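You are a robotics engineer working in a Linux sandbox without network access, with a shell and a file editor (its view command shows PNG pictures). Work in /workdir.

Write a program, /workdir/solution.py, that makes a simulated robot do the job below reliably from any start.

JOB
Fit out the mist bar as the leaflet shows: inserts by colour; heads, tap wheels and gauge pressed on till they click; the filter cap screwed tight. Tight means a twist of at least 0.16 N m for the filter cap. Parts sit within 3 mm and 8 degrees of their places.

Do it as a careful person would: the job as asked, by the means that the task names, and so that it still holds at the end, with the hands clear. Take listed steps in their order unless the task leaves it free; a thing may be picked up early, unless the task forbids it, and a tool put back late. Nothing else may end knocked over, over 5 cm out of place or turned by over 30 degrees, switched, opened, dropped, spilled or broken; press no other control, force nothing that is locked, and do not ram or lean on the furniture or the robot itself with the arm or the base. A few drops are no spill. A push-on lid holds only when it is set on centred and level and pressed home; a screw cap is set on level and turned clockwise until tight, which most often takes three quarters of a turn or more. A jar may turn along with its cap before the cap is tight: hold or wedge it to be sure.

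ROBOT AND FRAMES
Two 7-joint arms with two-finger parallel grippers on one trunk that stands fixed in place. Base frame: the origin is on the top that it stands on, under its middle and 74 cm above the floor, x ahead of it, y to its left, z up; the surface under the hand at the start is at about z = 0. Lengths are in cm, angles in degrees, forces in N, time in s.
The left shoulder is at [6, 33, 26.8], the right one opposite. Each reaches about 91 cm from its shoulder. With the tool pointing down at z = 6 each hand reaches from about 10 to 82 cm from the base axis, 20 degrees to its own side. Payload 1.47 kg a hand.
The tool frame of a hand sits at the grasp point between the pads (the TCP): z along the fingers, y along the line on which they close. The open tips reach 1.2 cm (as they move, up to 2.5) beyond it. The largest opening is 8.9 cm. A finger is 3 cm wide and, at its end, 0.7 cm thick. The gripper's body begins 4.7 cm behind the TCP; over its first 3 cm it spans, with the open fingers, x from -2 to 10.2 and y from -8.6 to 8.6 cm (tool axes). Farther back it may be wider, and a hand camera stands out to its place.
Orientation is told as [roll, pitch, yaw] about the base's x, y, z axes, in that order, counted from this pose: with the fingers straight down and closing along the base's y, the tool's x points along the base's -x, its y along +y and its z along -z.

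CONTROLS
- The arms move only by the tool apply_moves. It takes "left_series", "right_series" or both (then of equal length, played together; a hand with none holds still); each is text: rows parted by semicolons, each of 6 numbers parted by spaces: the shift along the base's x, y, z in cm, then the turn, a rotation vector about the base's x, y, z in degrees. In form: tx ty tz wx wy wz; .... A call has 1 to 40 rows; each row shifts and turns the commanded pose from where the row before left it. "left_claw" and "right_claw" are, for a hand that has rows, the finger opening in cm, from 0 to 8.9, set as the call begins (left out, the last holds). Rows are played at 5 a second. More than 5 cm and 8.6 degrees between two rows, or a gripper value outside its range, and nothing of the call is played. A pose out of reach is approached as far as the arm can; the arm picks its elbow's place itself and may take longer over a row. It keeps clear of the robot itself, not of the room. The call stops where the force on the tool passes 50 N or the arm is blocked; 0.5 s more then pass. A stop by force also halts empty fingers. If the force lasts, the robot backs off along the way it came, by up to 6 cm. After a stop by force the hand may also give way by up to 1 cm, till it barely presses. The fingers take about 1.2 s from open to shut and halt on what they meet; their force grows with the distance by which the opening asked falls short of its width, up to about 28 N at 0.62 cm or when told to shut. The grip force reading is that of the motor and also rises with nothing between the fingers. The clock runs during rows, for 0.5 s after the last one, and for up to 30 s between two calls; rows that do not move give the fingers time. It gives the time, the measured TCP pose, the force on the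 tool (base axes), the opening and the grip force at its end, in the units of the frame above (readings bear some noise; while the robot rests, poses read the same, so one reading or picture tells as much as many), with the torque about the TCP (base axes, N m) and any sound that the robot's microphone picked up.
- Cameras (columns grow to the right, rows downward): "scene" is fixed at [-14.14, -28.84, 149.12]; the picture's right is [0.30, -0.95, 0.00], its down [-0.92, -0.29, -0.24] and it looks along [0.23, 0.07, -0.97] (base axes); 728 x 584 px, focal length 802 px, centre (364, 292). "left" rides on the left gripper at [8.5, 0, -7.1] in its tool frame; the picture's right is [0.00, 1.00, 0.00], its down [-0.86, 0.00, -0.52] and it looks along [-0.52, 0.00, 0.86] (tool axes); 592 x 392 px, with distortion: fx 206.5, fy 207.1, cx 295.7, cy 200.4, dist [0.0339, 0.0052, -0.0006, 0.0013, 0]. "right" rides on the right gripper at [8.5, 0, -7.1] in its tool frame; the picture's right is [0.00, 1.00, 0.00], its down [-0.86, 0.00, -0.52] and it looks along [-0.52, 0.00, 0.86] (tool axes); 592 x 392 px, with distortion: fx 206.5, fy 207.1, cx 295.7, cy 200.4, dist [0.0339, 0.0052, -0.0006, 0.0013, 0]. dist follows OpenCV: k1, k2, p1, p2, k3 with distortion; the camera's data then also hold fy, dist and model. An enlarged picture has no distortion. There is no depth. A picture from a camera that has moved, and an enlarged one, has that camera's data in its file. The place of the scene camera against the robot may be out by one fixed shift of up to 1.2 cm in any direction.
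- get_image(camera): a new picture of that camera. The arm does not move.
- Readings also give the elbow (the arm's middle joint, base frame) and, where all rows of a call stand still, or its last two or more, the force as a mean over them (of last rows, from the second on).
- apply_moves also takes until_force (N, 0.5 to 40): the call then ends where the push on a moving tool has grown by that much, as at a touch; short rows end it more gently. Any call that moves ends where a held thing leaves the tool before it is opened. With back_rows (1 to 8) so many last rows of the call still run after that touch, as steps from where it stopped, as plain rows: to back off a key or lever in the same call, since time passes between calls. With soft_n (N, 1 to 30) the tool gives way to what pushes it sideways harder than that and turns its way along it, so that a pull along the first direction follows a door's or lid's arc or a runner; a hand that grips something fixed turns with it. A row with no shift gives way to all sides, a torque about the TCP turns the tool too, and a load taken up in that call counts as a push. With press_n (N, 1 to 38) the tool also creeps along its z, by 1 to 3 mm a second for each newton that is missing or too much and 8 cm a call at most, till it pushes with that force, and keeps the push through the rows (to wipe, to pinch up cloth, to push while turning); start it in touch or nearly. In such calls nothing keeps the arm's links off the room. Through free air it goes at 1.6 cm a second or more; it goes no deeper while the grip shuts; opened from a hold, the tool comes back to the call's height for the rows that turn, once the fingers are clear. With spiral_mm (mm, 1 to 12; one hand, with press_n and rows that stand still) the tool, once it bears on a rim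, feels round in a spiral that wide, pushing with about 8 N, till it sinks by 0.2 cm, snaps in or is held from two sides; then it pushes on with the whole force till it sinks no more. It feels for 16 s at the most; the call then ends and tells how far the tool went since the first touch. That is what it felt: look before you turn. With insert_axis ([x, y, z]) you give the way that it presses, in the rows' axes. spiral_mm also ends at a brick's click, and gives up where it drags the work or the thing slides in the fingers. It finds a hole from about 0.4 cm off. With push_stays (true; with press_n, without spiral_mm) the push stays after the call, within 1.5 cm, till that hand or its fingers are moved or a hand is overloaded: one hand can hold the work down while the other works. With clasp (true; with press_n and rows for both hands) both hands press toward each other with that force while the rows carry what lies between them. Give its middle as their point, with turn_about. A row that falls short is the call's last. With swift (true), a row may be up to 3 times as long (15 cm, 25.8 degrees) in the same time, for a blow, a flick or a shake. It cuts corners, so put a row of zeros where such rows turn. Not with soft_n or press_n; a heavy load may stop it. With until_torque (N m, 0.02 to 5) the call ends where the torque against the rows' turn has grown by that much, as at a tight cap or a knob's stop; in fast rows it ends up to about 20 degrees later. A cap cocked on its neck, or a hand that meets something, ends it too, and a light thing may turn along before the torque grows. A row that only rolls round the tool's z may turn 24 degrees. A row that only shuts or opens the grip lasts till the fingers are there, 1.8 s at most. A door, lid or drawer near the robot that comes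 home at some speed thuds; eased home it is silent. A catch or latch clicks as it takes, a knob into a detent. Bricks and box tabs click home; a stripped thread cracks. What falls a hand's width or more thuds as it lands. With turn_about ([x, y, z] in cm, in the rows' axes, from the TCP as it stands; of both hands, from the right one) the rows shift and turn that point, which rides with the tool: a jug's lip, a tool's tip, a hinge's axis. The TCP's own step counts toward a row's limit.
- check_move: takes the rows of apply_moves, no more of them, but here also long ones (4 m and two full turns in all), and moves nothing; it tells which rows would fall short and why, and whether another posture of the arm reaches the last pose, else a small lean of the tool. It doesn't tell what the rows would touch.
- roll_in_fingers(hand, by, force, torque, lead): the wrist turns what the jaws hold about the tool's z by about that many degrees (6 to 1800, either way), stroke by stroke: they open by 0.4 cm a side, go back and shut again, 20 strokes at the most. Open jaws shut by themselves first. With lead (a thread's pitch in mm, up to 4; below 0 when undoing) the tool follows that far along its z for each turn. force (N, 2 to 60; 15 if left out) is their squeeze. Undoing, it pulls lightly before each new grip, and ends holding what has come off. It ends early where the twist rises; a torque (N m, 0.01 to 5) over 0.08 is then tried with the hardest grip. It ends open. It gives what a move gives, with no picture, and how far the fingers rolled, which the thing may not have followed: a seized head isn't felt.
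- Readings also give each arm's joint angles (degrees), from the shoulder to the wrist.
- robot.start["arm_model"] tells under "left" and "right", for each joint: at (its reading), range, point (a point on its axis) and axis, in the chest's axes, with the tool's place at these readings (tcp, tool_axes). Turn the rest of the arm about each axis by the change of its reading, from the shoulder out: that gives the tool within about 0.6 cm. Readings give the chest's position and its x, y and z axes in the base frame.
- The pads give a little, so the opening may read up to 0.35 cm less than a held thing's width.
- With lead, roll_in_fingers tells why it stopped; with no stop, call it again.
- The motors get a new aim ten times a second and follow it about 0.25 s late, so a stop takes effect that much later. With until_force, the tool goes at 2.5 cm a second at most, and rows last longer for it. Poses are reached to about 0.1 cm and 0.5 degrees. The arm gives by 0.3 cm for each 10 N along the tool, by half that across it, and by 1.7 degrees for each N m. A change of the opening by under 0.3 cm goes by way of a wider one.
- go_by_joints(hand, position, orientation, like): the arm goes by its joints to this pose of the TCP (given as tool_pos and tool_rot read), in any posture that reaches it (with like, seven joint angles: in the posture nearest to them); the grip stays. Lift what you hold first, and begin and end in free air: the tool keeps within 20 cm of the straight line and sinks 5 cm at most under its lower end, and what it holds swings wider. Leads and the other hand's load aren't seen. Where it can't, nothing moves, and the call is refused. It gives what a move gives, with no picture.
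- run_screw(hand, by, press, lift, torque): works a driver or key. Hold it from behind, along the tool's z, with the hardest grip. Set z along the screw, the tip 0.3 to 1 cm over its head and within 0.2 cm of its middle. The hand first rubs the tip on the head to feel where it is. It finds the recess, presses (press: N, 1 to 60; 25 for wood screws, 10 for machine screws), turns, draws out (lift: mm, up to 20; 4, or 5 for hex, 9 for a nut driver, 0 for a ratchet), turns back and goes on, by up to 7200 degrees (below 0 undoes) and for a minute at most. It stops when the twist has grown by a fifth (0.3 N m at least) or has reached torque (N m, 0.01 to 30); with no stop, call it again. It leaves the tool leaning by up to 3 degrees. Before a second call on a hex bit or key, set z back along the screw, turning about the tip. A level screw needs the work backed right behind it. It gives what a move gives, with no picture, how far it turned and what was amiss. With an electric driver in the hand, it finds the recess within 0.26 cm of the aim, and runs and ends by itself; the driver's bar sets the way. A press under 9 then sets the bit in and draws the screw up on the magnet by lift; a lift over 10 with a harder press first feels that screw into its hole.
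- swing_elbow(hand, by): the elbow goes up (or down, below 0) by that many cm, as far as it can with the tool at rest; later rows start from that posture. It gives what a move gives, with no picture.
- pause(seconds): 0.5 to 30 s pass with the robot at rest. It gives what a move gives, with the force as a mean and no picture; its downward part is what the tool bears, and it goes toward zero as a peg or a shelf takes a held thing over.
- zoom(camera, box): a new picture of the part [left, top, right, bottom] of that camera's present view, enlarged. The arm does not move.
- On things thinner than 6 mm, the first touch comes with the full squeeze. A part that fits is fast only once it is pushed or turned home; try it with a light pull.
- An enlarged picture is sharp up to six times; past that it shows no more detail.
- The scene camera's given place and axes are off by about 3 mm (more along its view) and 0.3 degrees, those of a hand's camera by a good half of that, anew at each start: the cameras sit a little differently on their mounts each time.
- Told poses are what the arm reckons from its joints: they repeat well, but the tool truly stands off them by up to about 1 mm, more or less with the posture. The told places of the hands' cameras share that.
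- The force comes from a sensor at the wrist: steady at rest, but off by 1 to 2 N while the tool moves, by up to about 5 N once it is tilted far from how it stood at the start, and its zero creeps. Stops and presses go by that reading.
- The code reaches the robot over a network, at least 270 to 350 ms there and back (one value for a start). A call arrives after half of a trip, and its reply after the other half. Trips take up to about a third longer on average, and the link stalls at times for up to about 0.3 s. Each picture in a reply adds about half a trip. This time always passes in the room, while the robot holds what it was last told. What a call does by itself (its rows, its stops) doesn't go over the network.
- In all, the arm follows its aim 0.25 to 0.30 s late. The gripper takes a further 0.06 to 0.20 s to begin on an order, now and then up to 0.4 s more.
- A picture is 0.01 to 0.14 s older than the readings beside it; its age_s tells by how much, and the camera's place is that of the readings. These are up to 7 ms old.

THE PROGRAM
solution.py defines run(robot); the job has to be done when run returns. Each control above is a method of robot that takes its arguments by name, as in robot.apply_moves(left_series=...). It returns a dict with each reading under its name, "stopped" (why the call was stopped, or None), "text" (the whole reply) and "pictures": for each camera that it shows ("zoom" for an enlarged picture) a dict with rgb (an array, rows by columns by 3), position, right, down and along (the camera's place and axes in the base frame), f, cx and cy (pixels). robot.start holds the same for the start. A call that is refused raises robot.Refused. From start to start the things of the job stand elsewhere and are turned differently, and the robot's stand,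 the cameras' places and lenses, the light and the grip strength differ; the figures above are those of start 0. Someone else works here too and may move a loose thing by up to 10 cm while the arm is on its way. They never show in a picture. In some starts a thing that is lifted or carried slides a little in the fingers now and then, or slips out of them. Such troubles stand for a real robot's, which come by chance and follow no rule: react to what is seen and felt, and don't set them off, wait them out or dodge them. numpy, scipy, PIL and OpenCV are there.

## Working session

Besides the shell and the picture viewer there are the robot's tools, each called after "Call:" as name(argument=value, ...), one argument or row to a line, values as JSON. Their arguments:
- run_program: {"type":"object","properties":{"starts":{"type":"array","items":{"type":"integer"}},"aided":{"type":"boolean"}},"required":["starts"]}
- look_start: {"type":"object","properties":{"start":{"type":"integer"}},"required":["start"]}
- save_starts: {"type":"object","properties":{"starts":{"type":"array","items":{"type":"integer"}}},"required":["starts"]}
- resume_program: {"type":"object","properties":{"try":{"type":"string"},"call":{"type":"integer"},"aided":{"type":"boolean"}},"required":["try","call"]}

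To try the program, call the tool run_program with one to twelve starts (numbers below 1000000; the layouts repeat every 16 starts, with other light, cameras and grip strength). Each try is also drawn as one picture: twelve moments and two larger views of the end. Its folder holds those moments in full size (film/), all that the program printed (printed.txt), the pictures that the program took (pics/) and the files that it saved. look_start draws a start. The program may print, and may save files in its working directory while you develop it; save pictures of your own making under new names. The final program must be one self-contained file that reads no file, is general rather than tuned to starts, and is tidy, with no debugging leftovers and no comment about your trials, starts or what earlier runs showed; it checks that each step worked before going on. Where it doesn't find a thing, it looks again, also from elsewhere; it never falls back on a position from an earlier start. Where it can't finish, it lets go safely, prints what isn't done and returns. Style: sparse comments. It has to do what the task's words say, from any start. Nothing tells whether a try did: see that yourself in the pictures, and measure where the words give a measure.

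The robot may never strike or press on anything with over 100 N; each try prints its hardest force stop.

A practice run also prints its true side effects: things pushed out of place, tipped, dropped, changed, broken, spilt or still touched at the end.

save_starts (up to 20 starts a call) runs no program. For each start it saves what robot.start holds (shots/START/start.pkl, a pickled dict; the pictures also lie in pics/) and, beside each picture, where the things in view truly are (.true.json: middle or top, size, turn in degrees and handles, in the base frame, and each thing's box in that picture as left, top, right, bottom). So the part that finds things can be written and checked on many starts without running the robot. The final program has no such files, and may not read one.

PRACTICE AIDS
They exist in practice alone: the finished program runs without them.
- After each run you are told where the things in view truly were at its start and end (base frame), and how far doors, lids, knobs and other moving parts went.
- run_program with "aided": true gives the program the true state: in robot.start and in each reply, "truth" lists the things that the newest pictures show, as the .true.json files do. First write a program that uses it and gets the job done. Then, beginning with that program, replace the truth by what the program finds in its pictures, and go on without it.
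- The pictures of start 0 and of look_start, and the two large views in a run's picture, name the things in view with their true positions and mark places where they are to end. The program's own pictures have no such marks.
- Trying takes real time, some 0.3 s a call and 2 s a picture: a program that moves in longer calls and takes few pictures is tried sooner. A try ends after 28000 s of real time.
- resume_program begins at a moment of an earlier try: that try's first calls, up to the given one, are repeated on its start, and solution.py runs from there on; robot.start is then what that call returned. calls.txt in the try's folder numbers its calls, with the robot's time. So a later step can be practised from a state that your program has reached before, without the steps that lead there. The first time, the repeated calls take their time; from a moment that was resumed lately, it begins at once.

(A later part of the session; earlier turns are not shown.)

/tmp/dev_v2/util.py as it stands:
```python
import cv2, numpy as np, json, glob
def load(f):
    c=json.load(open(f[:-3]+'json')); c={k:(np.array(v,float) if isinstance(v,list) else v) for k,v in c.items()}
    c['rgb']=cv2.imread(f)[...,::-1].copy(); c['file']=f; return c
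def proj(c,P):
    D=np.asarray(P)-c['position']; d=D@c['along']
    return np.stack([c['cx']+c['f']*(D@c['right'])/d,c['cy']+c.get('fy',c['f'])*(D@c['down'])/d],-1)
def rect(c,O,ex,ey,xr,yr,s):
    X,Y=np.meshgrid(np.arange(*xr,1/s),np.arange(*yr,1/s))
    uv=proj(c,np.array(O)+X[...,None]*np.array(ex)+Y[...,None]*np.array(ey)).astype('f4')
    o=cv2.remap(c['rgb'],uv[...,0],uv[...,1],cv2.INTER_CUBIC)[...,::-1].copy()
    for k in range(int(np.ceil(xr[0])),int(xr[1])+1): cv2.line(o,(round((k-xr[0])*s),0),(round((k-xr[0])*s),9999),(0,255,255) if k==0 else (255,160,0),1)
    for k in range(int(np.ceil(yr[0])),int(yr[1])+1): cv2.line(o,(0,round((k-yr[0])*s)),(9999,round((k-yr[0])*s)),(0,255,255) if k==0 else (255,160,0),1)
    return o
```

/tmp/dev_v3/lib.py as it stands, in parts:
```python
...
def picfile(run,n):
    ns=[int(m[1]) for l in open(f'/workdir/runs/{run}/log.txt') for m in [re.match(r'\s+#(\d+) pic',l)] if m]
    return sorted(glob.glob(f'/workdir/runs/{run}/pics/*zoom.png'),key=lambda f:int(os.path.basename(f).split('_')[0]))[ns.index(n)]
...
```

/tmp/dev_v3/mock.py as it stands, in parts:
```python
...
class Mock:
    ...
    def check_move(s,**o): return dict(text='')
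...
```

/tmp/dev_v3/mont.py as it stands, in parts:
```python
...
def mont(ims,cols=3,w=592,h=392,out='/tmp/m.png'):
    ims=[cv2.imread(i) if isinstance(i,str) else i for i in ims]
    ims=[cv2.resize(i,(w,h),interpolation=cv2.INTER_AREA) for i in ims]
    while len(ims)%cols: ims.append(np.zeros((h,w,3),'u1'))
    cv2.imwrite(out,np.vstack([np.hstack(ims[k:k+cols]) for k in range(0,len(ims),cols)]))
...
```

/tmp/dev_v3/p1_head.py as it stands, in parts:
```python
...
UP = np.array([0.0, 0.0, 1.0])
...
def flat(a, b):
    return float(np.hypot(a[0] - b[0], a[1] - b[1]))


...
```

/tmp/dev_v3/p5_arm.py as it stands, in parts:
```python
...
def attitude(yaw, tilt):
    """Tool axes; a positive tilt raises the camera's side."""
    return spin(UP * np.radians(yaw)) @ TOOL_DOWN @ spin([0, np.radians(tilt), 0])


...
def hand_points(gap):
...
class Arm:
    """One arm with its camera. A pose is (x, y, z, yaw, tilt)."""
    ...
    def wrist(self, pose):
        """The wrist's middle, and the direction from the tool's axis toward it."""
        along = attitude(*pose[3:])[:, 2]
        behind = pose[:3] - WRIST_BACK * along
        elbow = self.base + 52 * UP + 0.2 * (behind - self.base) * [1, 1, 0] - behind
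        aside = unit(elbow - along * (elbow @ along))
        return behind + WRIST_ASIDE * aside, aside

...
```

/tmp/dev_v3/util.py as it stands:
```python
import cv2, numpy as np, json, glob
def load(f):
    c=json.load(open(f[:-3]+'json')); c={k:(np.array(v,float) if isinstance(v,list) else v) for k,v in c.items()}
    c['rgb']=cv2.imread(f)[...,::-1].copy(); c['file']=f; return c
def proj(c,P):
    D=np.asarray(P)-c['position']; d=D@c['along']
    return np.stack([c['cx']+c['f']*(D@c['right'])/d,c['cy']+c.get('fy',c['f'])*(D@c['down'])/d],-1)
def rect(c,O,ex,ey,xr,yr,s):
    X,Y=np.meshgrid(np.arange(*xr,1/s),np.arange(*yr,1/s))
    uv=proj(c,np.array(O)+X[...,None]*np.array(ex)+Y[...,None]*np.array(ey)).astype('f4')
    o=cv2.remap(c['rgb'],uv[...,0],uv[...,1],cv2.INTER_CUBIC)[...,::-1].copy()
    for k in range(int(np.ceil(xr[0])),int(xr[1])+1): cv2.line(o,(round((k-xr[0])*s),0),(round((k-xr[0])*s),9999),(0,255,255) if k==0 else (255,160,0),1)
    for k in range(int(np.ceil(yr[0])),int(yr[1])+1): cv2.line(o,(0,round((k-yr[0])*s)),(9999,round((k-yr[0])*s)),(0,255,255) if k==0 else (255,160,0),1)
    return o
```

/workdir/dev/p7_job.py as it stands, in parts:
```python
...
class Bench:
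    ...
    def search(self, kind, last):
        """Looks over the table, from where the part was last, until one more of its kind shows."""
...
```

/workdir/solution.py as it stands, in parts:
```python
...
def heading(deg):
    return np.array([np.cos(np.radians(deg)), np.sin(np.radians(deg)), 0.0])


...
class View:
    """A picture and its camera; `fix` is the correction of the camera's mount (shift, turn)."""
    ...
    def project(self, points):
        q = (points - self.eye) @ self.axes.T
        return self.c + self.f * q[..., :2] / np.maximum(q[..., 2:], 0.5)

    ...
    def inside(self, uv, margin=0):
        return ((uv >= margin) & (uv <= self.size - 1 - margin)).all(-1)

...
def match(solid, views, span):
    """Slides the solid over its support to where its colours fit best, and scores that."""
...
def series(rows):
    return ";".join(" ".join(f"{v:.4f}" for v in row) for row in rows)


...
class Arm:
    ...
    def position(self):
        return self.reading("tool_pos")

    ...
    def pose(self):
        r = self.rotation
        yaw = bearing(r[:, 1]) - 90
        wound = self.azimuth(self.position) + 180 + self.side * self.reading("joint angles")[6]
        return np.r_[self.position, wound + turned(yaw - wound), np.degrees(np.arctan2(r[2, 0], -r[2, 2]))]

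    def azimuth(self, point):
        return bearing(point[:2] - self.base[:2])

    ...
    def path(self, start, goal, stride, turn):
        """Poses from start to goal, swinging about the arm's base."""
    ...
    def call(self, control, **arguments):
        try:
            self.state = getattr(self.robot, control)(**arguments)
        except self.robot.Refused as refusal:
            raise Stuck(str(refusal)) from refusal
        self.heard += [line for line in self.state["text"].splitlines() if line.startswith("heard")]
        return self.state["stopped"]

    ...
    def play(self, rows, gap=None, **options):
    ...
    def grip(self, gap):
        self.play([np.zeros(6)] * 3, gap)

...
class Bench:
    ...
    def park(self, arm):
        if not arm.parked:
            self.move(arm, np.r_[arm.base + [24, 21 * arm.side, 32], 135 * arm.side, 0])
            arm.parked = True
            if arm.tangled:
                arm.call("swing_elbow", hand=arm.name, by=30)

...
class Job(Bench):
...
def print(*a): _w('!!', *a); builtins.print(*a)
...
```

```bash
cd /workdir/dev && cat > e10.py <<'E'

def run(robot):
    import pickle, time
    job = Job(robot); L, R = job.arms; out = []
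    for arm in job.arms:
        arm.play(arm.rows([np.r_[arm.position[:2], 36, arm.pose[3:]]], 4, 8))
    for arm in job.arms:
        job.park(arm); arm.grip(4); arm.call("swing_elbow", hand=arm.name, by=30)
    t0 = time.time()
    def probe(arm, poses, tag):
        rows = arm.rows([np.r_[poses[0][:2], 20, poses[0][3:]], poses[0]], 40, 120); n = len(rows)
        rows += [np.r_[b[:3] - a[:3], 0, 0, 0] for a, b in zip(poses, poses[1:])]
        out.append((tag, arm.name, n, poses, robot.check_move(**{f"{arm.name}_series": series(rows[:40])})["text"]))
    for z in (3.5, 11):
        for tilt in (-30, 0, 45, 65):
            for twist in range(15, 360, 30):
                if time.time() - t0 < 900:
                    probe(R, [np.r_[(R.base + r * heading(10))[:2], z, 10 + twist, tilt] for r in np.arange(26, 6.9, -1.0)], "own")
    for z in (3.5, 14):
        for tilt in (-30, 0, 50):
            for twist in range(30, 360, 60):
                if time.time() - t0 < 1300:
                    P = [R.base + r * heading(60) for r in np.arange(30, 6.9, -1.0)]
                    probe(L, [np.r_[p[:2], z, L.azimuth(P[10]) + twist, tilt] for p in P], "other")
    pickle.dump(out, open("probe.pkl", "wb")); print(len(out), time.time() - t0)
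E
cat p[1-7]_*.py e10.py > ../solution.py; python3 - <<'E'
import sys; sys.path.insert(0,'.')
from lib import *
import re
run='016_start15'; ns=[int(m[1]) for l in open(f'/workdir/runs/{run}/log.txt') for m in [re.match(r'\s+#(\d+) pic',l)] if m]
fs=[]
for n in ns:
    if n<360:
        v=View(load(picfile(run,n)))
        if v.inside(v.project(np.array([37.6,34.5,2.])),30) and (n<20 or n>304): fs.append(picfile(run,n)); print(n,v.project(np.array([37.6,34.5,2.])).round())
mont(fs[:4]+[picfile('016_start24',493),picfile('016_start24',495)],3,520,344)
E
```

```text
8 [271. 103.]
10 [276. 276.]
335 [254. 302.]
342 [500. 301.]
358 [243.  58.]
```

View /tmp/m.png

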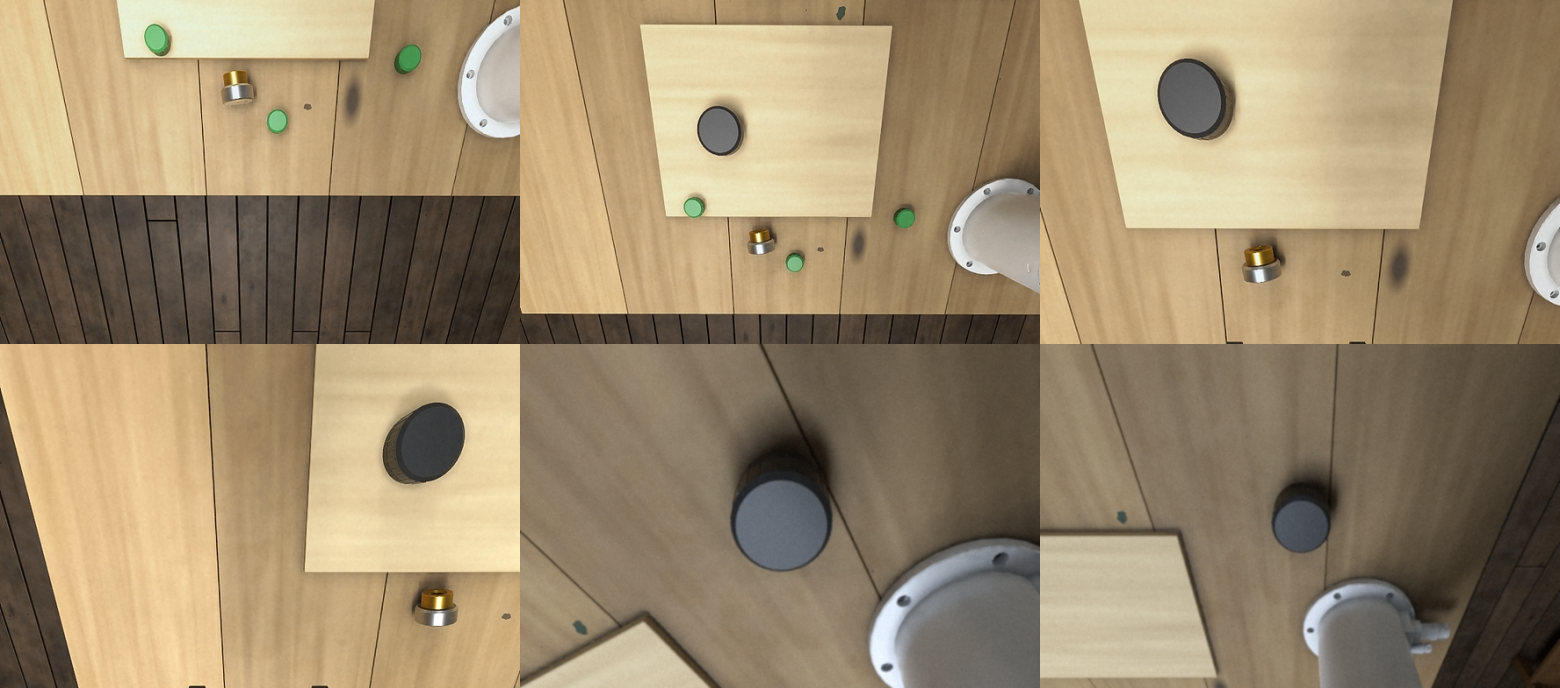

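Call:
run_program(
  starts=[0],
)

```text
start 0: the program ran to its end; ended at 59 s after 140 calls; force stops 0; side effects: none; picture: runs/017_start0/film.png
truly, at the start (base frame, cm): mist bar middle [38.8, -9.2, 2.8], turned -97.0 degrees; red flow insert middle [14.0, -45.0, 1.5], turned 55.0 degrees; blue flow insert middle [35.6, -37.2, 2.4], turned -95.0 degrees; blue flow insert middle [15.2, -49.8, 1.5], turned 44.0 degrees; red flow insert middle [35.9, -46.0, 2.4], turned -55.0 degrees; filter screen middle [12.5, 25.8, 2.1], turned 40.0 degrees; mist head middle [56.4, -50.1, 1.4], turned -140.0 degrees; tap wheel middle [31.2, 34.8, 0.9], turned -14.0 degrees; mist head middle [46.5, -33.0, 3.6], turned -150.0 degrees; tap wheel middle [36.4, 22.0, 1.8], turned 41.0 degrees; mist head middle [30.2, -45.6, 3.6], turned -17.0 degrees; tap wheel middle [24.7, -9.2, 0.9], turned -120.0 degrees; mist head middle [19.4, -15.6, 2.7], turned 15.0 degrees; tap wheel middle [45.1, 20.1, 1.8], turned -22.0 degrees; mist head middle [19.6, -39.6, 1.4], turned 88.0 degrees; tap wheel middle [11.8, 2.9, 0.9], turned -175.0 degrees
truly, at the end (base frame, cm): mist bar middle [38.8, -9.2, 2.8], turned -97.0 degrees; red flow insert middle [14.0, -45.0, 1.5], turned 55.0 degrees; blue flow insert middle [35.6, -37.2, 2.4], turned -95.0 degrees; yellow flow insert middle [20.8, -20.5, 1.5], turned 127.0 degrees; blue flow insert middle [15.2, -49.8, 1.5], turned 44.0 degrees; red flow insert middle [35.9, -46.0, 2.4], turned -55.0 degrees; filter screen middle [12.5, 25.8, 2.1], turned 40.0 degrees; mist head middle [56.4, -50.1, 1.4], turned -140.0 degrees; tap wheel middle [31.2, 34.8, 0.9], turned -14.0 degrees; mist head middle [46.5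, -33.0, 3.6], turned -150.0 degrees; tap wheel middle [36.4, 22.0, 1.8], turned 41.0 degrees; mist head middle [30.2, -45.6, 3.6], turned -17.0 degrees; tap wheel middle [24.7, -9.2, 0.9], turned -120.0 degrees; mist head middle [19.4, -15.6, 2.7], turned 15.0 degrees; tap wheel middle [45.1, 20.1, 1.8], turned -22.0 degrees; mist head middle [19.6, -39.6, 1.4], turned 88.0 degrees
132 198.50943660736084
```

```bash
cd /workdir/dev; python3 - <<'E'
import pickle,re
D=pickle.load(open('/workdir/runs/017_start0/probe.pkl','rb'))
for i in (0,5,15,30,100,110): print(D[i][0],D[i][2],D[i][3][0].round(0),D[i][4][:900],'\n')
E
```

```text
own 3 [ 32. -28.   4.  25. -30.] right hand would fall short: row 3, 4, 5, 6, 7, 8, 9, 10, 11, 12, 13, 14, 15, 16, 17, 18, 19, 20, 21, 22 (row 3: the arm would meet the robot's body; short by 16.4 cm and 0.0 degrees; no clear posture reaches the last pose from here) 

own 2 [ 32. -28.   4. 175. -30.] right hand would fall short: row 18, 19, 20, 21 (row 18: the arm would meet the robot's body; short by 0.5 cm and 0.0 degrees; no clear posture reaches the last pose from here) 

own 2 [ 32. -28.   4. 115.   0.] right hand would fall short: row 10, 12, 13, 14, 15, 16, 17, 18, 19, 20, 21 (row 10: the arm would meet the robot's body; short by 1.0 cm and 0.0 degrees; no clear posture reaches the last pose from here) 

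own 2 [ 32. -28.   4. 205.  45.] right hand would fall short: row 1, 2, 3, 4, 5, 6, 7, 8, 9, 10, 11, 12, 13, 14, 15, 16, 17, 18, 19, 20, 21 (row 1: the arm would meet the robot's body; short by 4.3 cm and 7.0 degrees; no clear posture reaches the last pose from here) 

other 4 [ 21.  -7.   4. 192. -30.] left hand would fall short: row 24, 25, 26, 27 (row 24: the arm would meet the robot's body; short by 1.0 cm and 0.0 degrees; no clear posture reaches the last pose from here) 

other 4 [21. -7.  4. 72. 50.] left hand would fall short: row 25, 26, 27 (row 25: the arm would meet the robot's body; short by 1.0 cm and 0.0 degrees; no clear posture reaches the last pose from here) 
```

```bash
cd /workdir/dev && cat > t_probe.py <<'E'
from lib import *
import pickle,re
class Rb: start=pickle.load(open('/workdir/shots/0/start.pkl','rb'))
A={n:Arm(Rb,n) for n in ('left','right')}
D=pickle.load(open('/workdir/runs/017_start0/probe.pkl','rb'))
last=None
for tag,name,n,P,t in D:
    m=re.search(r'row ([\d, ]+) \(row \d+: (.*?);',t); bad=set(map(int,m[1].split(','))) if m else set()
    ok=[i for i in range(len(P)) if n+i not in bad]
    key=(tag,P[0][2],P[0][4])
    if key!=last: print(f"\n{tag} z{P[0][2]} t{P[0][4]:.0f}:",end=' '); last=key
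    if not ok: print('-'+(m[2][:1] if m[2][0]=='j' else ''),end=' '); continue
    p=P[max(ok)]; a=A[name]; base=A['right'].base
    pts,mg=hand_points(4.0); w=p[:3]+pts@attitude(*p[3:]).T; d=np.linalg.norm((w-base)[:,:2],axis=1); k=np.argmin(d)
    wr,asd=a.wrist(p); why='' if not m else {'the arm would meet the robot\'s body':'','the arm would meet the other arm':'o'}.get(m[2],m[2][:7])
    print(f"{a.twist(p):.0f}:r{flat(p,base):.0f}|{d[k]:.1f}@{w[k,2]:.0f}|w{flat(wr-7.6*asd,base):.0f}{why}",end=' ')
E
python3 t_probe.py
```

```text
own z3.5 t-30: - 45:r23|11.7@17|w16 75:r16|8.3@7|w18joint 4 105:r14|7.9@8|w22 135:r12|8.3@2|w24 165:r11|8.1@2|w25 195:r11|8.1@2|w25 225:r12|8.3@2|w24 255:r14|7.9@8|w22 285:r16|8.3@7|w18 315:r24|12.6@17|w17joint 4 -j 
own z3.5 t0: 15:r21|10.4@10|w21 45:r20|12.8@10|w20 75:r17|9.7@8|w17 105:r17|9.7@8|w17 135:r18|11.6@12|w18joint 4 165:r17|12.4@22|w17joint 4 195:r17|12.4@22|w17joint 4 225:r17|10.6@12|w17joint 4 255:r18|10.7@8|w18joint 4 285:r18|10.7@8|w18joint 4 315:r18|11.1@10|w18joint 4 345:r18|7.4@10|w18joint 4 
own z3.5 t45: 15:r11|7.8@15|w30 45:r12|8.1@3|w29 75:r13|7.9@8|w26 105:r16|8.3@6|w22 135:r23|11.0@14|w17joint 4 -j - 225:r25|12.6@14|w18 255:r16|8.3@6|w22 285:r13|7.9@8|w26 315:r12|8.1@3|w29 345:r11|7.8@15|w30 
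own z3.5 t65: 15:r12|8.8@4|w37 45:r12|8.1@4|w35 75:r12|7.8@6|w30 105:r16|8.3@6|w26 -j - - 225:r26|13.1@8|w20 255:r16|8.3@6|w26 285:r12|7.8@6|w30 315:r12|8.1@4|w35 345:r12|8.8@4|w37 
own z11.0 t-30: - 45:r23|11.7@25|w16joint 2 75:r15|7.3@14|w18 105:r13|7.0@16|w21 135:r11|7.3@10|w23 165:r10|7.2@10|w24 195:r10|7.2@10|w24 225:r11|7.3@10|w23 255:r12|6.1@16|w21 285:r15|7.3@14|w18 315:r23|11.7@25|w16joint 4 -j 
own z11.0 t0: 15:r18|7.4@17|w18 45:r14|7.6@16|w14joint 4 75:r14|6.7@16|w14 105:r14|6.7@16|w14 135:r13|6.7@19|w13joint 2 165:r13|8.6@29|w13joint 2 195:r13|8.6@29|w13joint 2 225:r13|6.7@19|w13joint 2 255:r14|6.7@16|w14 285:r14|6.7@16|w14 315:r13|6.7@17|w13joint 2 345:r18|7.4@17|w18 
own z11.0 t45: 15:r11|7.8@23|w30 45:r11|7.1@10|w28 75:r12|7.0@15|w25 105:r15|7.3@14|w21 135:r24|11.8@21|w17joint 4 -j - 225:r26|13.4@21|w18 255:r15|7.3@14|w21 285:r12|7.0@15|w25 315:r11|7.1@10|w28 345:r11|7.8@23|w30 
own z11.0 t65: 15:r11|7.8@11|w36 45:r12|8.1@11|w35 75:r12|7.8@14|w30 105:r15|7.3@14|w26 -j - - 225:r23|11.0@16|w19 255:r15|7.3@14|w26 285:r12|7.8@14|w30 315:r12|8.1@11|w35 345:r11|7.8@11|w36 
other z3.5 t-30: 35:r12|6.5@8|w21 88:r23|12.3@17|w17o 142:r29|9.6@28|w16o 214:r15|7.1@7|w17 276:r11|7.3@2|w23 337:r10|7.3@2|w24 
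other z3.5 t0: 31:r18|10.7@8|w18o 91:r18|11.5@8|w18o 151:r18|7.3@10|w18o 211:r18|10.7@8|w18o 271:r18|11.5@12|w18o 331:r18|13.6@22|w18o 
other z3.5 t50: 33:r16|8.0@5|w22 95:r12|8.1@3|w31 157:r10|7.0@3|w31 209:r21|15.8@8|w34 269:r21|10.4@15|w17o - 
other z14.0 t-30: 34:r15|9.2@19|w23o 87:r24|13.2@28|w18o 145:r26|6.6@39|w13o 212:r17|9.1@17|w18o 274:r15|11.3@13|w26o 334:r14|11.2@13|w28o 
other z14.0 t0: 31:r19|11.7@19|w19o 91:r18|11.5@19|w18o 148:r22|11.3@20|w22o 211:r19|11.7@19|w19o 271:r19|12.5@22|w19o 330:r20|15.6@32|w20o 
other z14.0 t50: 33:r16|8.0@16|w22the arm 93:r16|12.1@14|w34o 154:r15|11.9@14|w36o 214:r15|10.3@18|w30o 267:r24|12.6@23|w19o - 
```

```bash
cd /workdir/dev && awk '{if ($1 ~ /^#[0-9]+$/) n=substr($1,2)+0; if (n>=1164 && n<=1177) print}' ../runs/016_start22/log.txt | grep -v 'pic$' | sed "s/'stops so far.*//; s/left hand out of reach, approached as far as the arm can//" | cut -c1-190; grep -c swing_elbow ../runs/016_*/calls.txt; cat >> t_probe.py <<'E'
print()
for tag,name,n,P,t in D:
    m=re.search(r'row ([\d, ]+) \(row \d+: (.*?);',t)
    if tag!='other' or not m or 'other' not in m[2]: continue
    bad=set(map(int,m[1].split(','))); ok=[i for i in range(len(P)) if n+i not in bad]
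    if not ok: continue
    p=P[max(ok)]; pts,mg=hand_points(4.0); w=p[:3]+pts@attitude(*p[3:]).T; base=A['right'].base
    wr,asd=A['left'].wrist(p); beh=wr-7.6*asd
    print(f"{np.min(np.linalg.norm(w-base-26.8*UP,axis=1)-mg):.1f}/{flat(beh,base):.0f}",end=' ')
E
python3 t_probe.py | tail -1
```

```text
  #1164 2144.2 R [41.53 -6.27 10.73 270.40 0.10] F[-0.2, -0.2, -0.1] g2.81 j[40, 6, -3, 132, 0]  [
  #1165 2147.3 R [41.54 -6.18 7.89 270.30 -0.20] F[-1.3, -2.1, 3.0] g2.81 j[40, 9, -3, 133, 0] {'until_force': 7} [
  #1166 2149.5 R [41.55 -6.13 7.13 270.30 -0.10] F[-6.4, -5.1, 16.1] g2.81 j[40, 10, -2, 133, 1] {'until_force': 17} ['heard: snap', 
  #1167 2151.4 R [41.54 -6.09 6.80 270.30 -0.10] F[-0.1, 0.0, -0.2] g3.71 j[40, 11, -2, 133, 1] {'right_claw': 3.71} [
fit  R <head y8.8> -> True
  #1168 2155.0 R [29.95 -54.03 32.08 224.90 0.50] F[-0.1, 0.1, -0.3] g3.71 j[2, -39, -31, 130, -18]  [
  #1169 2158.2 L [11.81 19.68 18.18 63.94 -23.60] F[0.6, 0.5, 0.1] g3.28 j[175, 118, -125, 157, 40]  [': row 10 (row 10: joint 1, 2 at its end (1 is at the s', 
!! the left arm fell short of its pose
  #1170 2159.7 L [21.91 21.70 22.02 84.36 -16.70] F[0.5, 0.6, 0.1] g3.28 j[144, 98, -131, 152, 39]  [": row 3 (row 3: the arm would meet the robot's body; s", 
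!! the left arm fell short of its pose
  #1171 2163.4 L [29.94 53.81 32.02 135.00 -0.20] F[0.1, 0.3, 0.4] g3.28 j[94, 39, -148, 130, 19]  [
  #1172 2167.1 L [11.77 19.81 18.27 64.16 -23.70] F[0.4, 0.2, 0.5] g3.28 j[176, 118, -126, 157, 40]  [': row 10 (row 10: joint 1, 2 at its end (1 is at the s', 
!! the left arm fell short of its pose
  #1173 2168.9 L [22.32 22.00 22.37 85.26 -16.40] F[0.2, 0.7, 0.2] g3.28 j[144, 95, -131, 151, 38]  [": row 4 (row 4: the arm would meet the robot's body; s", 
!! the left arm fell short of its pose
  #1174 2171.8 L [29.92 54.00 32.07 135.20 0.20] F[0.3, 0.3, 0.3] g3.28 j[92, 40, -147, 130, 20]  [
  #1175 2174.9 L [11.92 19.71 18.19 63.90 -23.90] F[0.3, 0.5, 0.5] g3.28 j[176, 118, -125, 157, 40]  [': row 10 (row 10: joint 1, 2 at its end (1 is at the s', 
!! the left arm fell short of its pose
  #1176 2176.5 L [21.88 21.81 22.12 84.19 -16.90] F[0.5, 0.3, 0.3] g3.28 j[144, 98, -131, 151, 39]  [": row 3 (row 3: the arm would meet the robot's body; s", 
!! the left arm fell short of its pose
  #1177 2179.5 L [29.95 54.00 31.97 135.10 0.00] F[0.2, 0.3, 0.2] g3.28 j[94, 39, -148, 130, 19]  [
../runs/016_start11/calls.txt:2
../runs/016_start13/calls.txt:0
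../runs/016_start15/calls.txt:27
../runs/016_start17/calls.txt:19
../runs/016_start21/calls.txt:1
../runs/016_start22/calls.txt:8
../runs/016_start23/calls.txt:1
../runs/016_start24/calls.txt:1
../runs/016_start26/calls.txt:2
../runs/016_start28/calls.txt:0
../runs/016_start30/calls.txt:2
../runs/016_start9/calls.txt:1
12.2/17 8.7/16 12.2/18 11.4/18 12.6/18 12.2/18 11.4/18 12.6/18 11.7/17 10.4/23 12.4/18 10.7/13 10.1/18 12.0/26 14.2/28 12.1/19 10.7/18 11.0/22 12.1/19 11.7/19 15.0/20 12.7/34 12.2/36 12.0/30 12.1/19 
```

```bash
cd /workdir/dev; ls; wc -l p*.py dbg.py; cat build.sh; cat p1_head.py p2_shapes.py
```

```text
base.py
build.sh
dbg.py
dims.py
e1.py
e10.py
e2.py
e3.py
e4.py
e5.py
e6.py
e7.py
e8.py
e9.py
ent.py
ex.sh
ids.py
ih.py
lg.sh
lib.py
mkworld.py
mock.py
mockall.sh
mont.py
p1_head.py
p2_shapes.py
p3_view.py
p4_scene.py
p5_arm.py
p6_grasp.py
p7_job.py
show.py
t_cal.py
t_col.py
t_det.py
t_dims.py
t_ex.py
t_g.py
t_ih.py
t_job.py
t_leaf.py
t_loc.py
t_ov.py
t_plan.py
t_probe.py
truth.py
util.py
worlds
   55 p1_head.py
  181 p2_shapes.py
  179 p3_view.py
  314 p4_scene.py
  226 p5_arm.py
  105 p6_grasp.py
  458 p7_job.py
   45 dbg.py
 1563 total
cd /workdir/dev; cat p[1-8]_*.py > ../solution.py; [ "$1" = final ] || cat dbg.py >> ../solution.py; cd /tmp; python3 -c "exec(open('/workdir/solution.py').read())"
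"""Fits out the seedling mist bar: tap wheels, inserts, heads, gauge, filter screen, filter cap.

Lengths are in cm, angles in degrees, forces in N.
"""
import itertools
from contextlib import suppress
from dataclasses import dataclass, field
from functools import cached_property, lru_cache

import cv2
import numpy as np
from scipy.linalg import block_diag
from scipy.ndimage import gaussian_filter1d
from scipy.spatial import ConvexHull
from scipy.spatial.transform import Rotation

UP = np.array([0.0, 0.0, 1.0])


def unit(v):
    v = np.asarray(v, float)
    return v / (np.linalg.norm(v, axis=-1, keepdims=True) + 1e-12)


def heading(deg):
    return np.array([np.cos(np.radians(deg)), np.sin(np.radians(deg)), 0.0])


def bearing(v):
    return np.degrees(np.arctan2(v[1], v[0]))


def turned(deg):
    return (deg + 180.0) % 360.0 - 180.0


def angle(a, b):
    return np.degrees(np.arccos(np.clip(np.dot(a, b), -1, 1)))


def spin(rotvec):
    return Rotation.from_rotvec(rotvec).as_matrix()


def flat(a, b):
    return float(np.hypot(a[0] - b[0], a[1] - b[1]))


def ramp(x, low, high):
    return np.clip((x - low) / (high - low), 0, 1)


def ring(centre, r, count=16):
    t = np.linspace(0, 2 * np.pi, count, endpoint=False)
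    return centre + r * np.c_[np.cos(t), np.sin(t), 0 * t]


# ---------------------------------------------------------------- shapes

TONES = ("green", "red", "blue", "yellow", "black", "white", "plain")


class Shape:
    """A solid of revolution: rings of (height, radius, tone of the surface up to the next ring)."""

    def __init__(self, tone, rings, band, tips, bore=None, crease=None):
        self.tone = tone
        self.z, self.r = np.array([r[:2] for r in rings], float).T
        self.tones = [r[2] for r in rings[:-1]]
        self.band = band  # heights between which the pads can hold it
        self.tips = tips  # height of the fingertips in the grip that fits it
        self.bore = bore  # shares of the radius inside and outside the hole in its underside
        self.crease = crease  # a ring that shows as an edge from all sides
        self.height, self.radius = self.z.max(), self.r.max()
        self.normals = unit(np.c_[np.diff(self.z), -np.diff(self.r)])

    def exposed(self, points, eye):
        sight = points[:, None] + unit(eye - points)[:, None] * np.arange(0.15, 6, 0.2)[:, None]
        radius = np.interp(sight[..., 2], self.z + 1e-6 * np.arange(len(self.z)), self.r, left=0, right=0)
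        return (np.hypot(sight[..., 0], sight[..., 1]) > radius - 0.02).all(1)

    @cached_property
    def skin(self):
        """Patches of the coloured surface as (points, normals scaled by area, tones)."""
        patches = []
        for i, tone in enumerate(self.tones):
            length = np.hypot(self.z[i + 1] - self.z[i], self.r[i + 1] - self.r[i])
            count = int(np.ceil(length / min(0.45, self.radius / 2.5))) if tone in TONES[:-1] else 0
            for f in (np.arange(count) + 0.5) / max(count, 1):
                z, r = np.interp(f, (0, 1), self.z[i:i + 2]), np.interp(f, (0, 1), self.r[i:i + 2])
                patches.append((ring(UP * z, r), ring(UP * self.normals[i, 1], self.normals[i, 0]) * r * length / count,
                                np.full(16, TONES.index(tone))))
        return tuple(np.concatenate(column) for column in zip(*patches))


def plug(tone, r, h, low, high, tips, bore=None):
    return Shape(tone, [(0, 0, tone), (0, r - low, tone), (low, r, tone), (h - high, r, tone),
                        (h, r - high, tone), (h, 0, None)], (low, h - high), tips, bore=bore)


INSERTS = ("red", "blue", "yellow")
REVERSIBLE = INSERTS + ("screen",)
SHAPES = {
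    "wheel": plug("green", 1.2, 1.72, 0.1, 0.2, tips=0.5, bore=(0.2, 0.68)),
    **{colour: plug(colour, 0.6, 3.0, 0.13, 0.13, tips=1.95) for colour in INSERTS},
    "head": Shape("black", [(0, 0, "black"), (0, 1.35, "black"), (0.05, 1.4, "black"), (3.3, 1.4, "black"),
                            (3.6, 1.1, "black"), (3.6, 0.45, "black"), (4.6, 0.45, "yellow"),
                            (4.6, 0.5, "yellow"), (4.75, 0.65, "yellow"), (5.25, 0.65, "yellow"),
                            (5.4, 0.5, "yellow"), (5.4, 0, None)], (0.1, 3.3), tips=1.6),
    "gauge": Shape("white", [(0, 0, "yellow"), (0, 1.3, "yellow"), (1.4, 1.3, None), (1.4, 1.8, None),
                             (2.55, 1.8, None), (2.7, 1.68, "white"), (2.7, 0, None)], (1.45, 2.55), tips=1.1,
                   crease=5),
    "screen": Shape("white", [(0, 0, "white"), (0, 1.1, "white"), (0.1, 1.2, "white"), (0.3, 1.2, "plain"),
                              (3.9, 1.2, "white"), (4.08, 1.2, "white"), (4.2, 1.08, "white"), (4.2, 0, None)],
                    (0.1, 4.1), tips=3.05),
    "cap": plug("black", 2.46, 3.2, 0.06, 0.3, tips=1.6, bore=(0.6, 0.88)),
}


@dataclass(eq=False)
class Solid:
    kind: str
    centre: np.ndarray
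    axis: np.ndarray = field(default_factory=UP.copy)
    score: float = 0.0

    @property
    def shape(self):
        return SHAPES[self.kind]

    @property
    def lean(self):
        return angle(self.axis, UP)

    @property
    def depth(self):
        """How far it reaches below its centre."""
        rise = (self.shape.z - self.shape.height / 2) * self.axis[2]
        return float(np.max(self.shape.r * np.hypot(*self.axis[:2]) - rise))

    def at(self, height):
        return self.centre + self.axis * (height - self.shape.height / 2)

    def moved(self, rotation, shift):
        return Solid(self.kind, rotation @ self.centre + shift, rotation @ self.axis, self.score)

    def flipped(self):
        return Solid(self.kind, self.centre, -self.axis, self.score)

    def frame(self, toward):
        u = toward - self.axis * (toward @ self.axis)
        if np.linalg.norm(u) < 1e-6:
            u = np.cross(self.axis, [0.6, 0.8, 0.1])
        return np.array([unit(u), np.cross(self.axis, unit(u)), self.axis])

    @property
    def corners(self):
        local = np.concatenate([ring(UP * z, r) for z, r in zip(self.shape.z[1:-1], self.shape.r[1:-1])])
        return self.at(0) + local @ self.frame(UP)

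    def distance(self, points):
        d = points - self.centre
        along = d @ self.axis
        side = np.linalg.norm(d - along[..., None] * self.axis, axis=-1) - self.shape.radius
        end = np.abs(along) - self.shape.height / 2
        return np.hypot(np.maximum(side, 0), np.maximum(end, 0)) + np.minimum(np.maximum(side, end), 0)

    def skin(self, eye):
        """Visible patches as (points, apparent areas, tones)."""
        frame = self.frame(eye - self.at(0))
        local_eye = frame @ (eye - self.at(0))
        points, normals, tones = self.shape.skin
        areas = (normals * unit(local_eye - points)).sum(1)
        keep = areas > 0
        keep[keep] = self.shape.exposed(points[keep], local_eye)
        return self.at(0) + points[keep] @ frame, areas[keep], tones[keep]

    def edges(self, eye):
        """The visible outline as (points, tangents, outward directions, tones)."""
        s, foot = self.shape, self.at(0)
        frame = self.frame(eye - foot)
        local_eye = frame @ (eye - foot)
        normal, step, out = s.normals, np.clip(s.radius / 9, 0.08, 0.2), []

        def facing(k, cos):
            return normal[k, 0] * (local_eye[0] * cos - s.r[k]) + normal[k, 1] * (local_eye[2] - s.z[k])

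        def add(z, r, t, tangent, outward, tone):
            e = np.c_[np.cos(t), np.sin(t), 0 * t]
            along = np.cross(UP, e) if tangent is None else e * tangent[0] + UP * tangent[1]
            edge = (e * np.reshape(r, (-1, 1)) + UP * np.reshape(z, (-1, 1)), along, e * outward[0] + UP * outward[1])
            if tone:
                out.append((*edge, np.full(len(t), TONES.index(tone))))

        for i in range(1, len(s.z) - 1):
            t = np.linspace(0, 2 * np.pi, int(2 * np.pi * s.r[i] / step), endpoint=False)
            below, above = facing(i - 1, np.cos(t)) > 0, facing(i, np.cos(t)) > 0
            if normal[i - 1, 0] * normal[i, 1] - normal[i - 1, 1] * normal[i, 0] > 1e-6:
                for seen, k in ((below & ~above, i - 1), (above & ~below, i)):
                    add(s.z[i], s.r[i], t[seen], None, normal[i - 1] + normal[i], s.tones[k])
            if i == s.crease:
                add(s.z[i], s.r[i], t[below & above], None, (normal[i, 1], -normal[i, 0]), s.tone)
            if normal[i, 0] > 1e-6 and abs(facing(i, 0)) < normal[i, 0] * local_eye[0]:
                side = np.arccos(-facing(i, 0) / (normal[i, 0] * local_eye[0]))
                n = int((s.z[i + 1] - s.z[i]) * unit(local_eye)[0] / step + 0.5)
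                f = np.tile((np.arange(n) + 0.5) / max(n, 1), 2)
                add(s.z[i] + f * (s.z[i + 1] - s.z[i]), s.r[i] + f * (s.r[i + 1] - s.r[i]),
                    np.repeat([side, -side], n), (-normal[i, 1], normal[i, 0]), normal[i], s.tones[i])
        points, tangents, outward, tones = (np.concatenate(column) for column in zip(*out))
        keep = s.exposed(points, local_eye)
        return foot + points[keep] @ frame, tangents[keep] @ frame, outward[keep] @ frame, tones[keep]


def standing(kind, foot):
    return Solid(kind, foot + UP * SHAPES[kind].height / 2)


class Block:
    """A convex obstacle."""

    def __init__(self, *corners):
        self.corners = np.vstack(corners)
        self.centre = self.corners.mean(0)
        self.faces = np.unique(ConvexHull(self.corners).equations.round(6), axis=0)

    def distance(self, points):
        return (points @ self.faces[:, :3].T + self.faces[:, 3]).max(-1)


def pillar(foot, r, height):
    return Block(ring(foot - UP, r), ring(foot + UP * height, r))


def circle(centre, r, tone, sign=1):
    e = ring(0, 1, int(20 + 16 * r))
    return centre + r * e, np.cross(UP, e), sign * e, np.full(len(e), TONES.index(tone))
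```

```bash
cd /workdir/dev; cat p3_view.py
```

```text
# ---------------------------------------------------------------- pictures and model fitting

TONE_MIX = np.array([[-1, 1, 0], [1, -1, 0], [-1, 0, 1], [0.5, 0.5, -1], [-0.5, -0.4, -0.1], [-0.3, 0, 1.3],
                     [0, 0, 0]])


def tone_maps(contrast):
    r, g, b = np.moveaxis(contrast, -1, 0)
    green = ramp(2 * g - r - b, 0.25, 0.45) * ramp(g - r, 0.1, 0.2)
    blue = ramp(b - r, 0.55, 0.75) * ramp(b - g, 0.25, 0.4)
    red = ramp(r - g, 0.2, 0.4)
    yellow = ramp((r + g) / 2 - b, 0.25, 0.5) * ramp(g, -0.8, -0.5) * (1 - red) * (1 - green)
    neutral = (1 - green) * (1 - blue)
    black = ramp(1.5 * (b - r) - r, 0.75, 1.05) * ramp(-r, 0.2, 0.45) * neutral
    white = ramp(b - r, 0.17, 0.3) * ramp(r, -0.3, -0.1) * neutral
    return np.stack([green, red, blue, yellow, black, white]).astype(np.float32)


class View:
    """A picture and its camera; `fix` is the correction of the camera's mount (shift, turn)."""

    def __init__(self, picture, fix=None):
        rgb = np.asarray(picture["rgb"])
        self.f = np.array([picture["f"], picture.get("fy", picture["f"])], float)
        self.c = np.array([picture["cx"], picture["cy"]], float) - 0.5
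        if picture.get("dist") is not None:
            lens = np.array([[self.f[0], 0, self.c[0]], [0, self.f[1], self.c[1]], [0, 0, 1]])
            rgb = cv2.undistort(rgb, lens, np.array(picture["dist"], float))
        self.rgb = rgb.astype(np.float32)
        self.size = np.array(rgb.shape[1::-1])
        self.told_eye = np.array(picture["position"], float)
        self.told_axes = np.array([picture["right"], picture["down"], picture["along"]], float)
        self.fix = np.zeros(6) if fix is None else fix
        self.hand, self.fixtures = [], []

    @property
    def eye(self):
        return self.told_eye + self.fix[:3] @ self.told_axes

    @property
    def axes(self):
        return self.told_axes + np.cross(self.fix[3:] @ self.told_axes, self.told_axes)

    def project(self, points):
        q = (points - self.eye) @ self.axes.T
        return self.c + self.f * q[..., :2] / np.maximum(q[..., 2:], 0.5)

    def ray(self, uv):
        q = (np.asarray(uv, float) - self.c) / self.f
        return unit(np.concatenate([q, np.ones_like(q[..., :1])], -1) @ self.axes)

    def ground(self, uv, z):
        d = self.ray(uv)
        return self.eye + d * (z - self.eye[2]) / np.minimum(d[..., 2:], -0.02)

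    def scale(self, point):
        return self.f[0] / max((point - self.eye) @ self.axes[2], 0.5)

    def inside(self, uv, margin=0):
        return ((uv >= margin) & (uv <= self.size - 1 - margin)).all(-1)

    def pixels(self, uv):
        col, row = np.moveaxis(np.clip(uv.round().astype(int), 0, self.size - 1), -1, 0)
        return row, col

    def cover(self, things, grow=2):
        mask = np.zeros(self.rgb.shape[:2], np.uint8)
        for thing in things:
            corners = thing.corners
            ahead = (corners - self.eye) @ self.axes[2]
            if ahead.max() > 2:
                near, far = np.nonzero((ahead[:, None] < 2) & (ahead > 2))
                cut = ((2 - ahead[near]) / (ahead[far] - ahead[near]))[:, None]
                corners = np.vstack([corners[ahead > 2], corners[near] * (1 - cut) + corners[far] * cut])
                cv2.fillConvexPoly(mask, cv2.convexHull(self.project(corners).round().astype(np.int32)), 1)
        return cv2.dilate(mask, np.ones((2 * grow + 1,) * 2, np.uint8)) > 0

    @cached_property
    def logs(self):
        return np.log(cv2.GaussianBlur(self.rgb, (0, 0), 0.8) + 10)

    @cached_property
    def wood(self):
        logs = self.logs[::3, ::3].reshape(-1, 3)
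        warm = (logs[:, 0] - logs[:, 2] > 0.33) & (logs[:, 1] > np.percentile(logs[:, 1], 85) - 0.7)
        return np.median(logs[warm] if warm.any() else logs, axis=0)

    @cached_property
    def masked(self):
        return self.cover(self.fixtures + self.hand)

    @cached_property
    def plain_tones(self):
        return tone_maps(self.logs - self.wood)

    @cached_property
    def tones(self):
        """How much each pixel looks like each tone, against the surface around it."""
        shrink = max(1.0, 0.45 * self.scale(self.ground(self.size / 2, 0)))
        filled = np.where(self.masked[..., None], self.wood, self.logs).astype(np.float32)
        small = cv2.resize(filled, None, fx=1 / shrink, fy=1 / shrink, interpolation=cv2.INTER_AREA)
        around = cv2.medianBlur((small * 45).clip(0, 255).astype(np.uint8), 29).astype(np.float32) / 45
        return tone_maps(self.logs - cv2.resize(around, tuple(map(int, self.size))))

    def visible(self, edges, hidden):
        uv = self.project(edges[0])
        keep = self.inside(uv, 4) & ~hidden[self.pixels(uv)]
        return tuple(column[keep] for column in edges)

    def measure(self, edges, reach):
        """Offsets (px) from the model's edges to the picture's, their weights, and px per cm of shift."""
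        points, tangents, outward, tones = edges
        uv = self.project(points)
        tangent = unit(self.project(points + 0.01 * tangents) - uv)
        normal = tangent[:, ::-1] * [1, -1]
        normal *= np.where(((self.project(points + 0.01 * outward) - uv) * normal).sum(1) < 0, -1, 1)[:, None]
        s = np.arange(-np.ceil(reach) - 8, np.ceil(reach) + 8.1, 0.5)
        colour = 0
        for aside in (-1.2, 0, 1.2):
            at = ((uv + aside * tangent)[:, None] + s[:, None] * normal[:, None]).astype(np.float32)
            colour = colour + cv2.remap(self.rgb, at, None, cv2.INTER_LINEAR, borderMode=cv2.BORDER_REPLICATE) / 3
        sharp, soft = (-gaussian_filter1d(np.log(colour + 12), width, axis=1, order=1) for width in (2, 7))
        toned = [np.einsum("nmk,nk->nm", change, TONE_MIX[tones]) for change in (sharp, soft)]
        plain = [np.linalg.norm(change, axis=-1) for change in (sharp, soft)]
        fall = np.maximum(3 * (toned[0] - 0.85 * np.maximum(toned[1], 0)),  # shadows have soft edges
                          1.2 * (plain[0] - 0.85 * plain[1]))
        peak = (np.minimum(fall, 0.1 + 0.3 * fall) * (np.abs(s) <= reach) * (1 - 0.5 * (s / reach) ** 2)).argmax(1)
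        rows = np.arange(len(uv))
        strength = fall[rows, peak]
        slope = np.linalg.norm(gaussian_filter1d(colour, 1.6, axis=1, order=1), axis=-1)
        near = np.abs(np.arange(len(s)) - peak[:, None]) <= 3
        top = np.clip((slope * near).argmax(1), 1, len(s) - 2)
        a, b, c = (slope[rows, top + k] for k in (-1, 0, 1))
        offset = s[top] + 0.5 * np.clip((c - a) / (2 * np.maximum(2 * b - a - c, 1e-6)), -0.5, 0.5)
        weight = np.clip((strength - 0.015) / 0.025, 0, 1) * (b >= np.maximum(a, c))
        gain = np.stack([((self.project(points + 0.01 * e) - uv) * normal).sum(1) for e in np.eye(3)], 1) / 0.01
        return offset, weight, gain


def robust(offset, weight, reach):
    return weight * np.clip(1 - (offset / (0.6 * reach + 0.8)) ** 2, 0, 1) ** 2


def fit_solid(solid, views, spread, reach, axes=np.eye(3)):
    """Moves a copy of the solid onto the pictures' edges.

    `spread` is the prior on shift (cm) and turn (degrees) along `axes`; `reach` is the first search
    distance (cm). Each view may be slightly out of place, and edges may read slightly wide or narrow.
    The copy's score is the share of its outline that was found.
    """
    s = Solid(solid.kind, solid.centre, solid.axis)
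    basis = np.kron(np.eye(2), axes)
    slack = np.r_[0.3, np.full(3 * len(views), 0.05 if len(views) > 1 else 0.001)]
    prior = block_diag(basis @ np.diag(1 / np.r_[spread[:3], np.radians(spread[3:])] ** 2) @ basis.T, np.diag(slack ** -2))
    hidden = [view.cover(view.hand, int(0.2 * view.scale(s.centre))) for view in views]
    moved = np.zeros(len(prior))
    for shrink in (1, 1, 0.7, 0.5, 0.35, 0.25, 0.15, 0.1, 0, 0):
        normal, pull, found, total = prior.copy(), -prior @ moved, 0.0, 0
        for k, view in enumerate(views):
            own = slice(7 + 3 * k, 10 + 3 * k)
            edges = view.visible(s.moved(np.eye(3), moved[own]).edges(view.eye), hidden[k])
            if len(edges[0]) < 8:
                continue
            px = float(np.clip(reach * shrink * view.scale(s.centre), 2.0, 45.0))
            offset, weight, gain = view.measure(edges, px)
            offset -= moved[6]
            jac = np.zeros((len(offset), len(prior)))
            jac[:, :7], jac[:, own] = np.c_[gain, np.cross(edges[0] - s.centre, gain), np.ones(len(gain))], gain
            w = robust(offset, weight, px) / (len(offset) * (0.15 + 0.02 * px) ** 2)
            normal += jac.T @ (jac * w[:, None])
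            pull += jac.T @ (offset * w)
            found += (weight * (np.abs(offset) < 1.2)).sum()
            total += len(offset)
        step = np.linalg.solve(normal, pull)
        moved += step
        s.centre, s.axis = s.centre + step[:3], spin(step[3:6]) @ s.axis
        s.score = found / max(total, 1)
    return s
```

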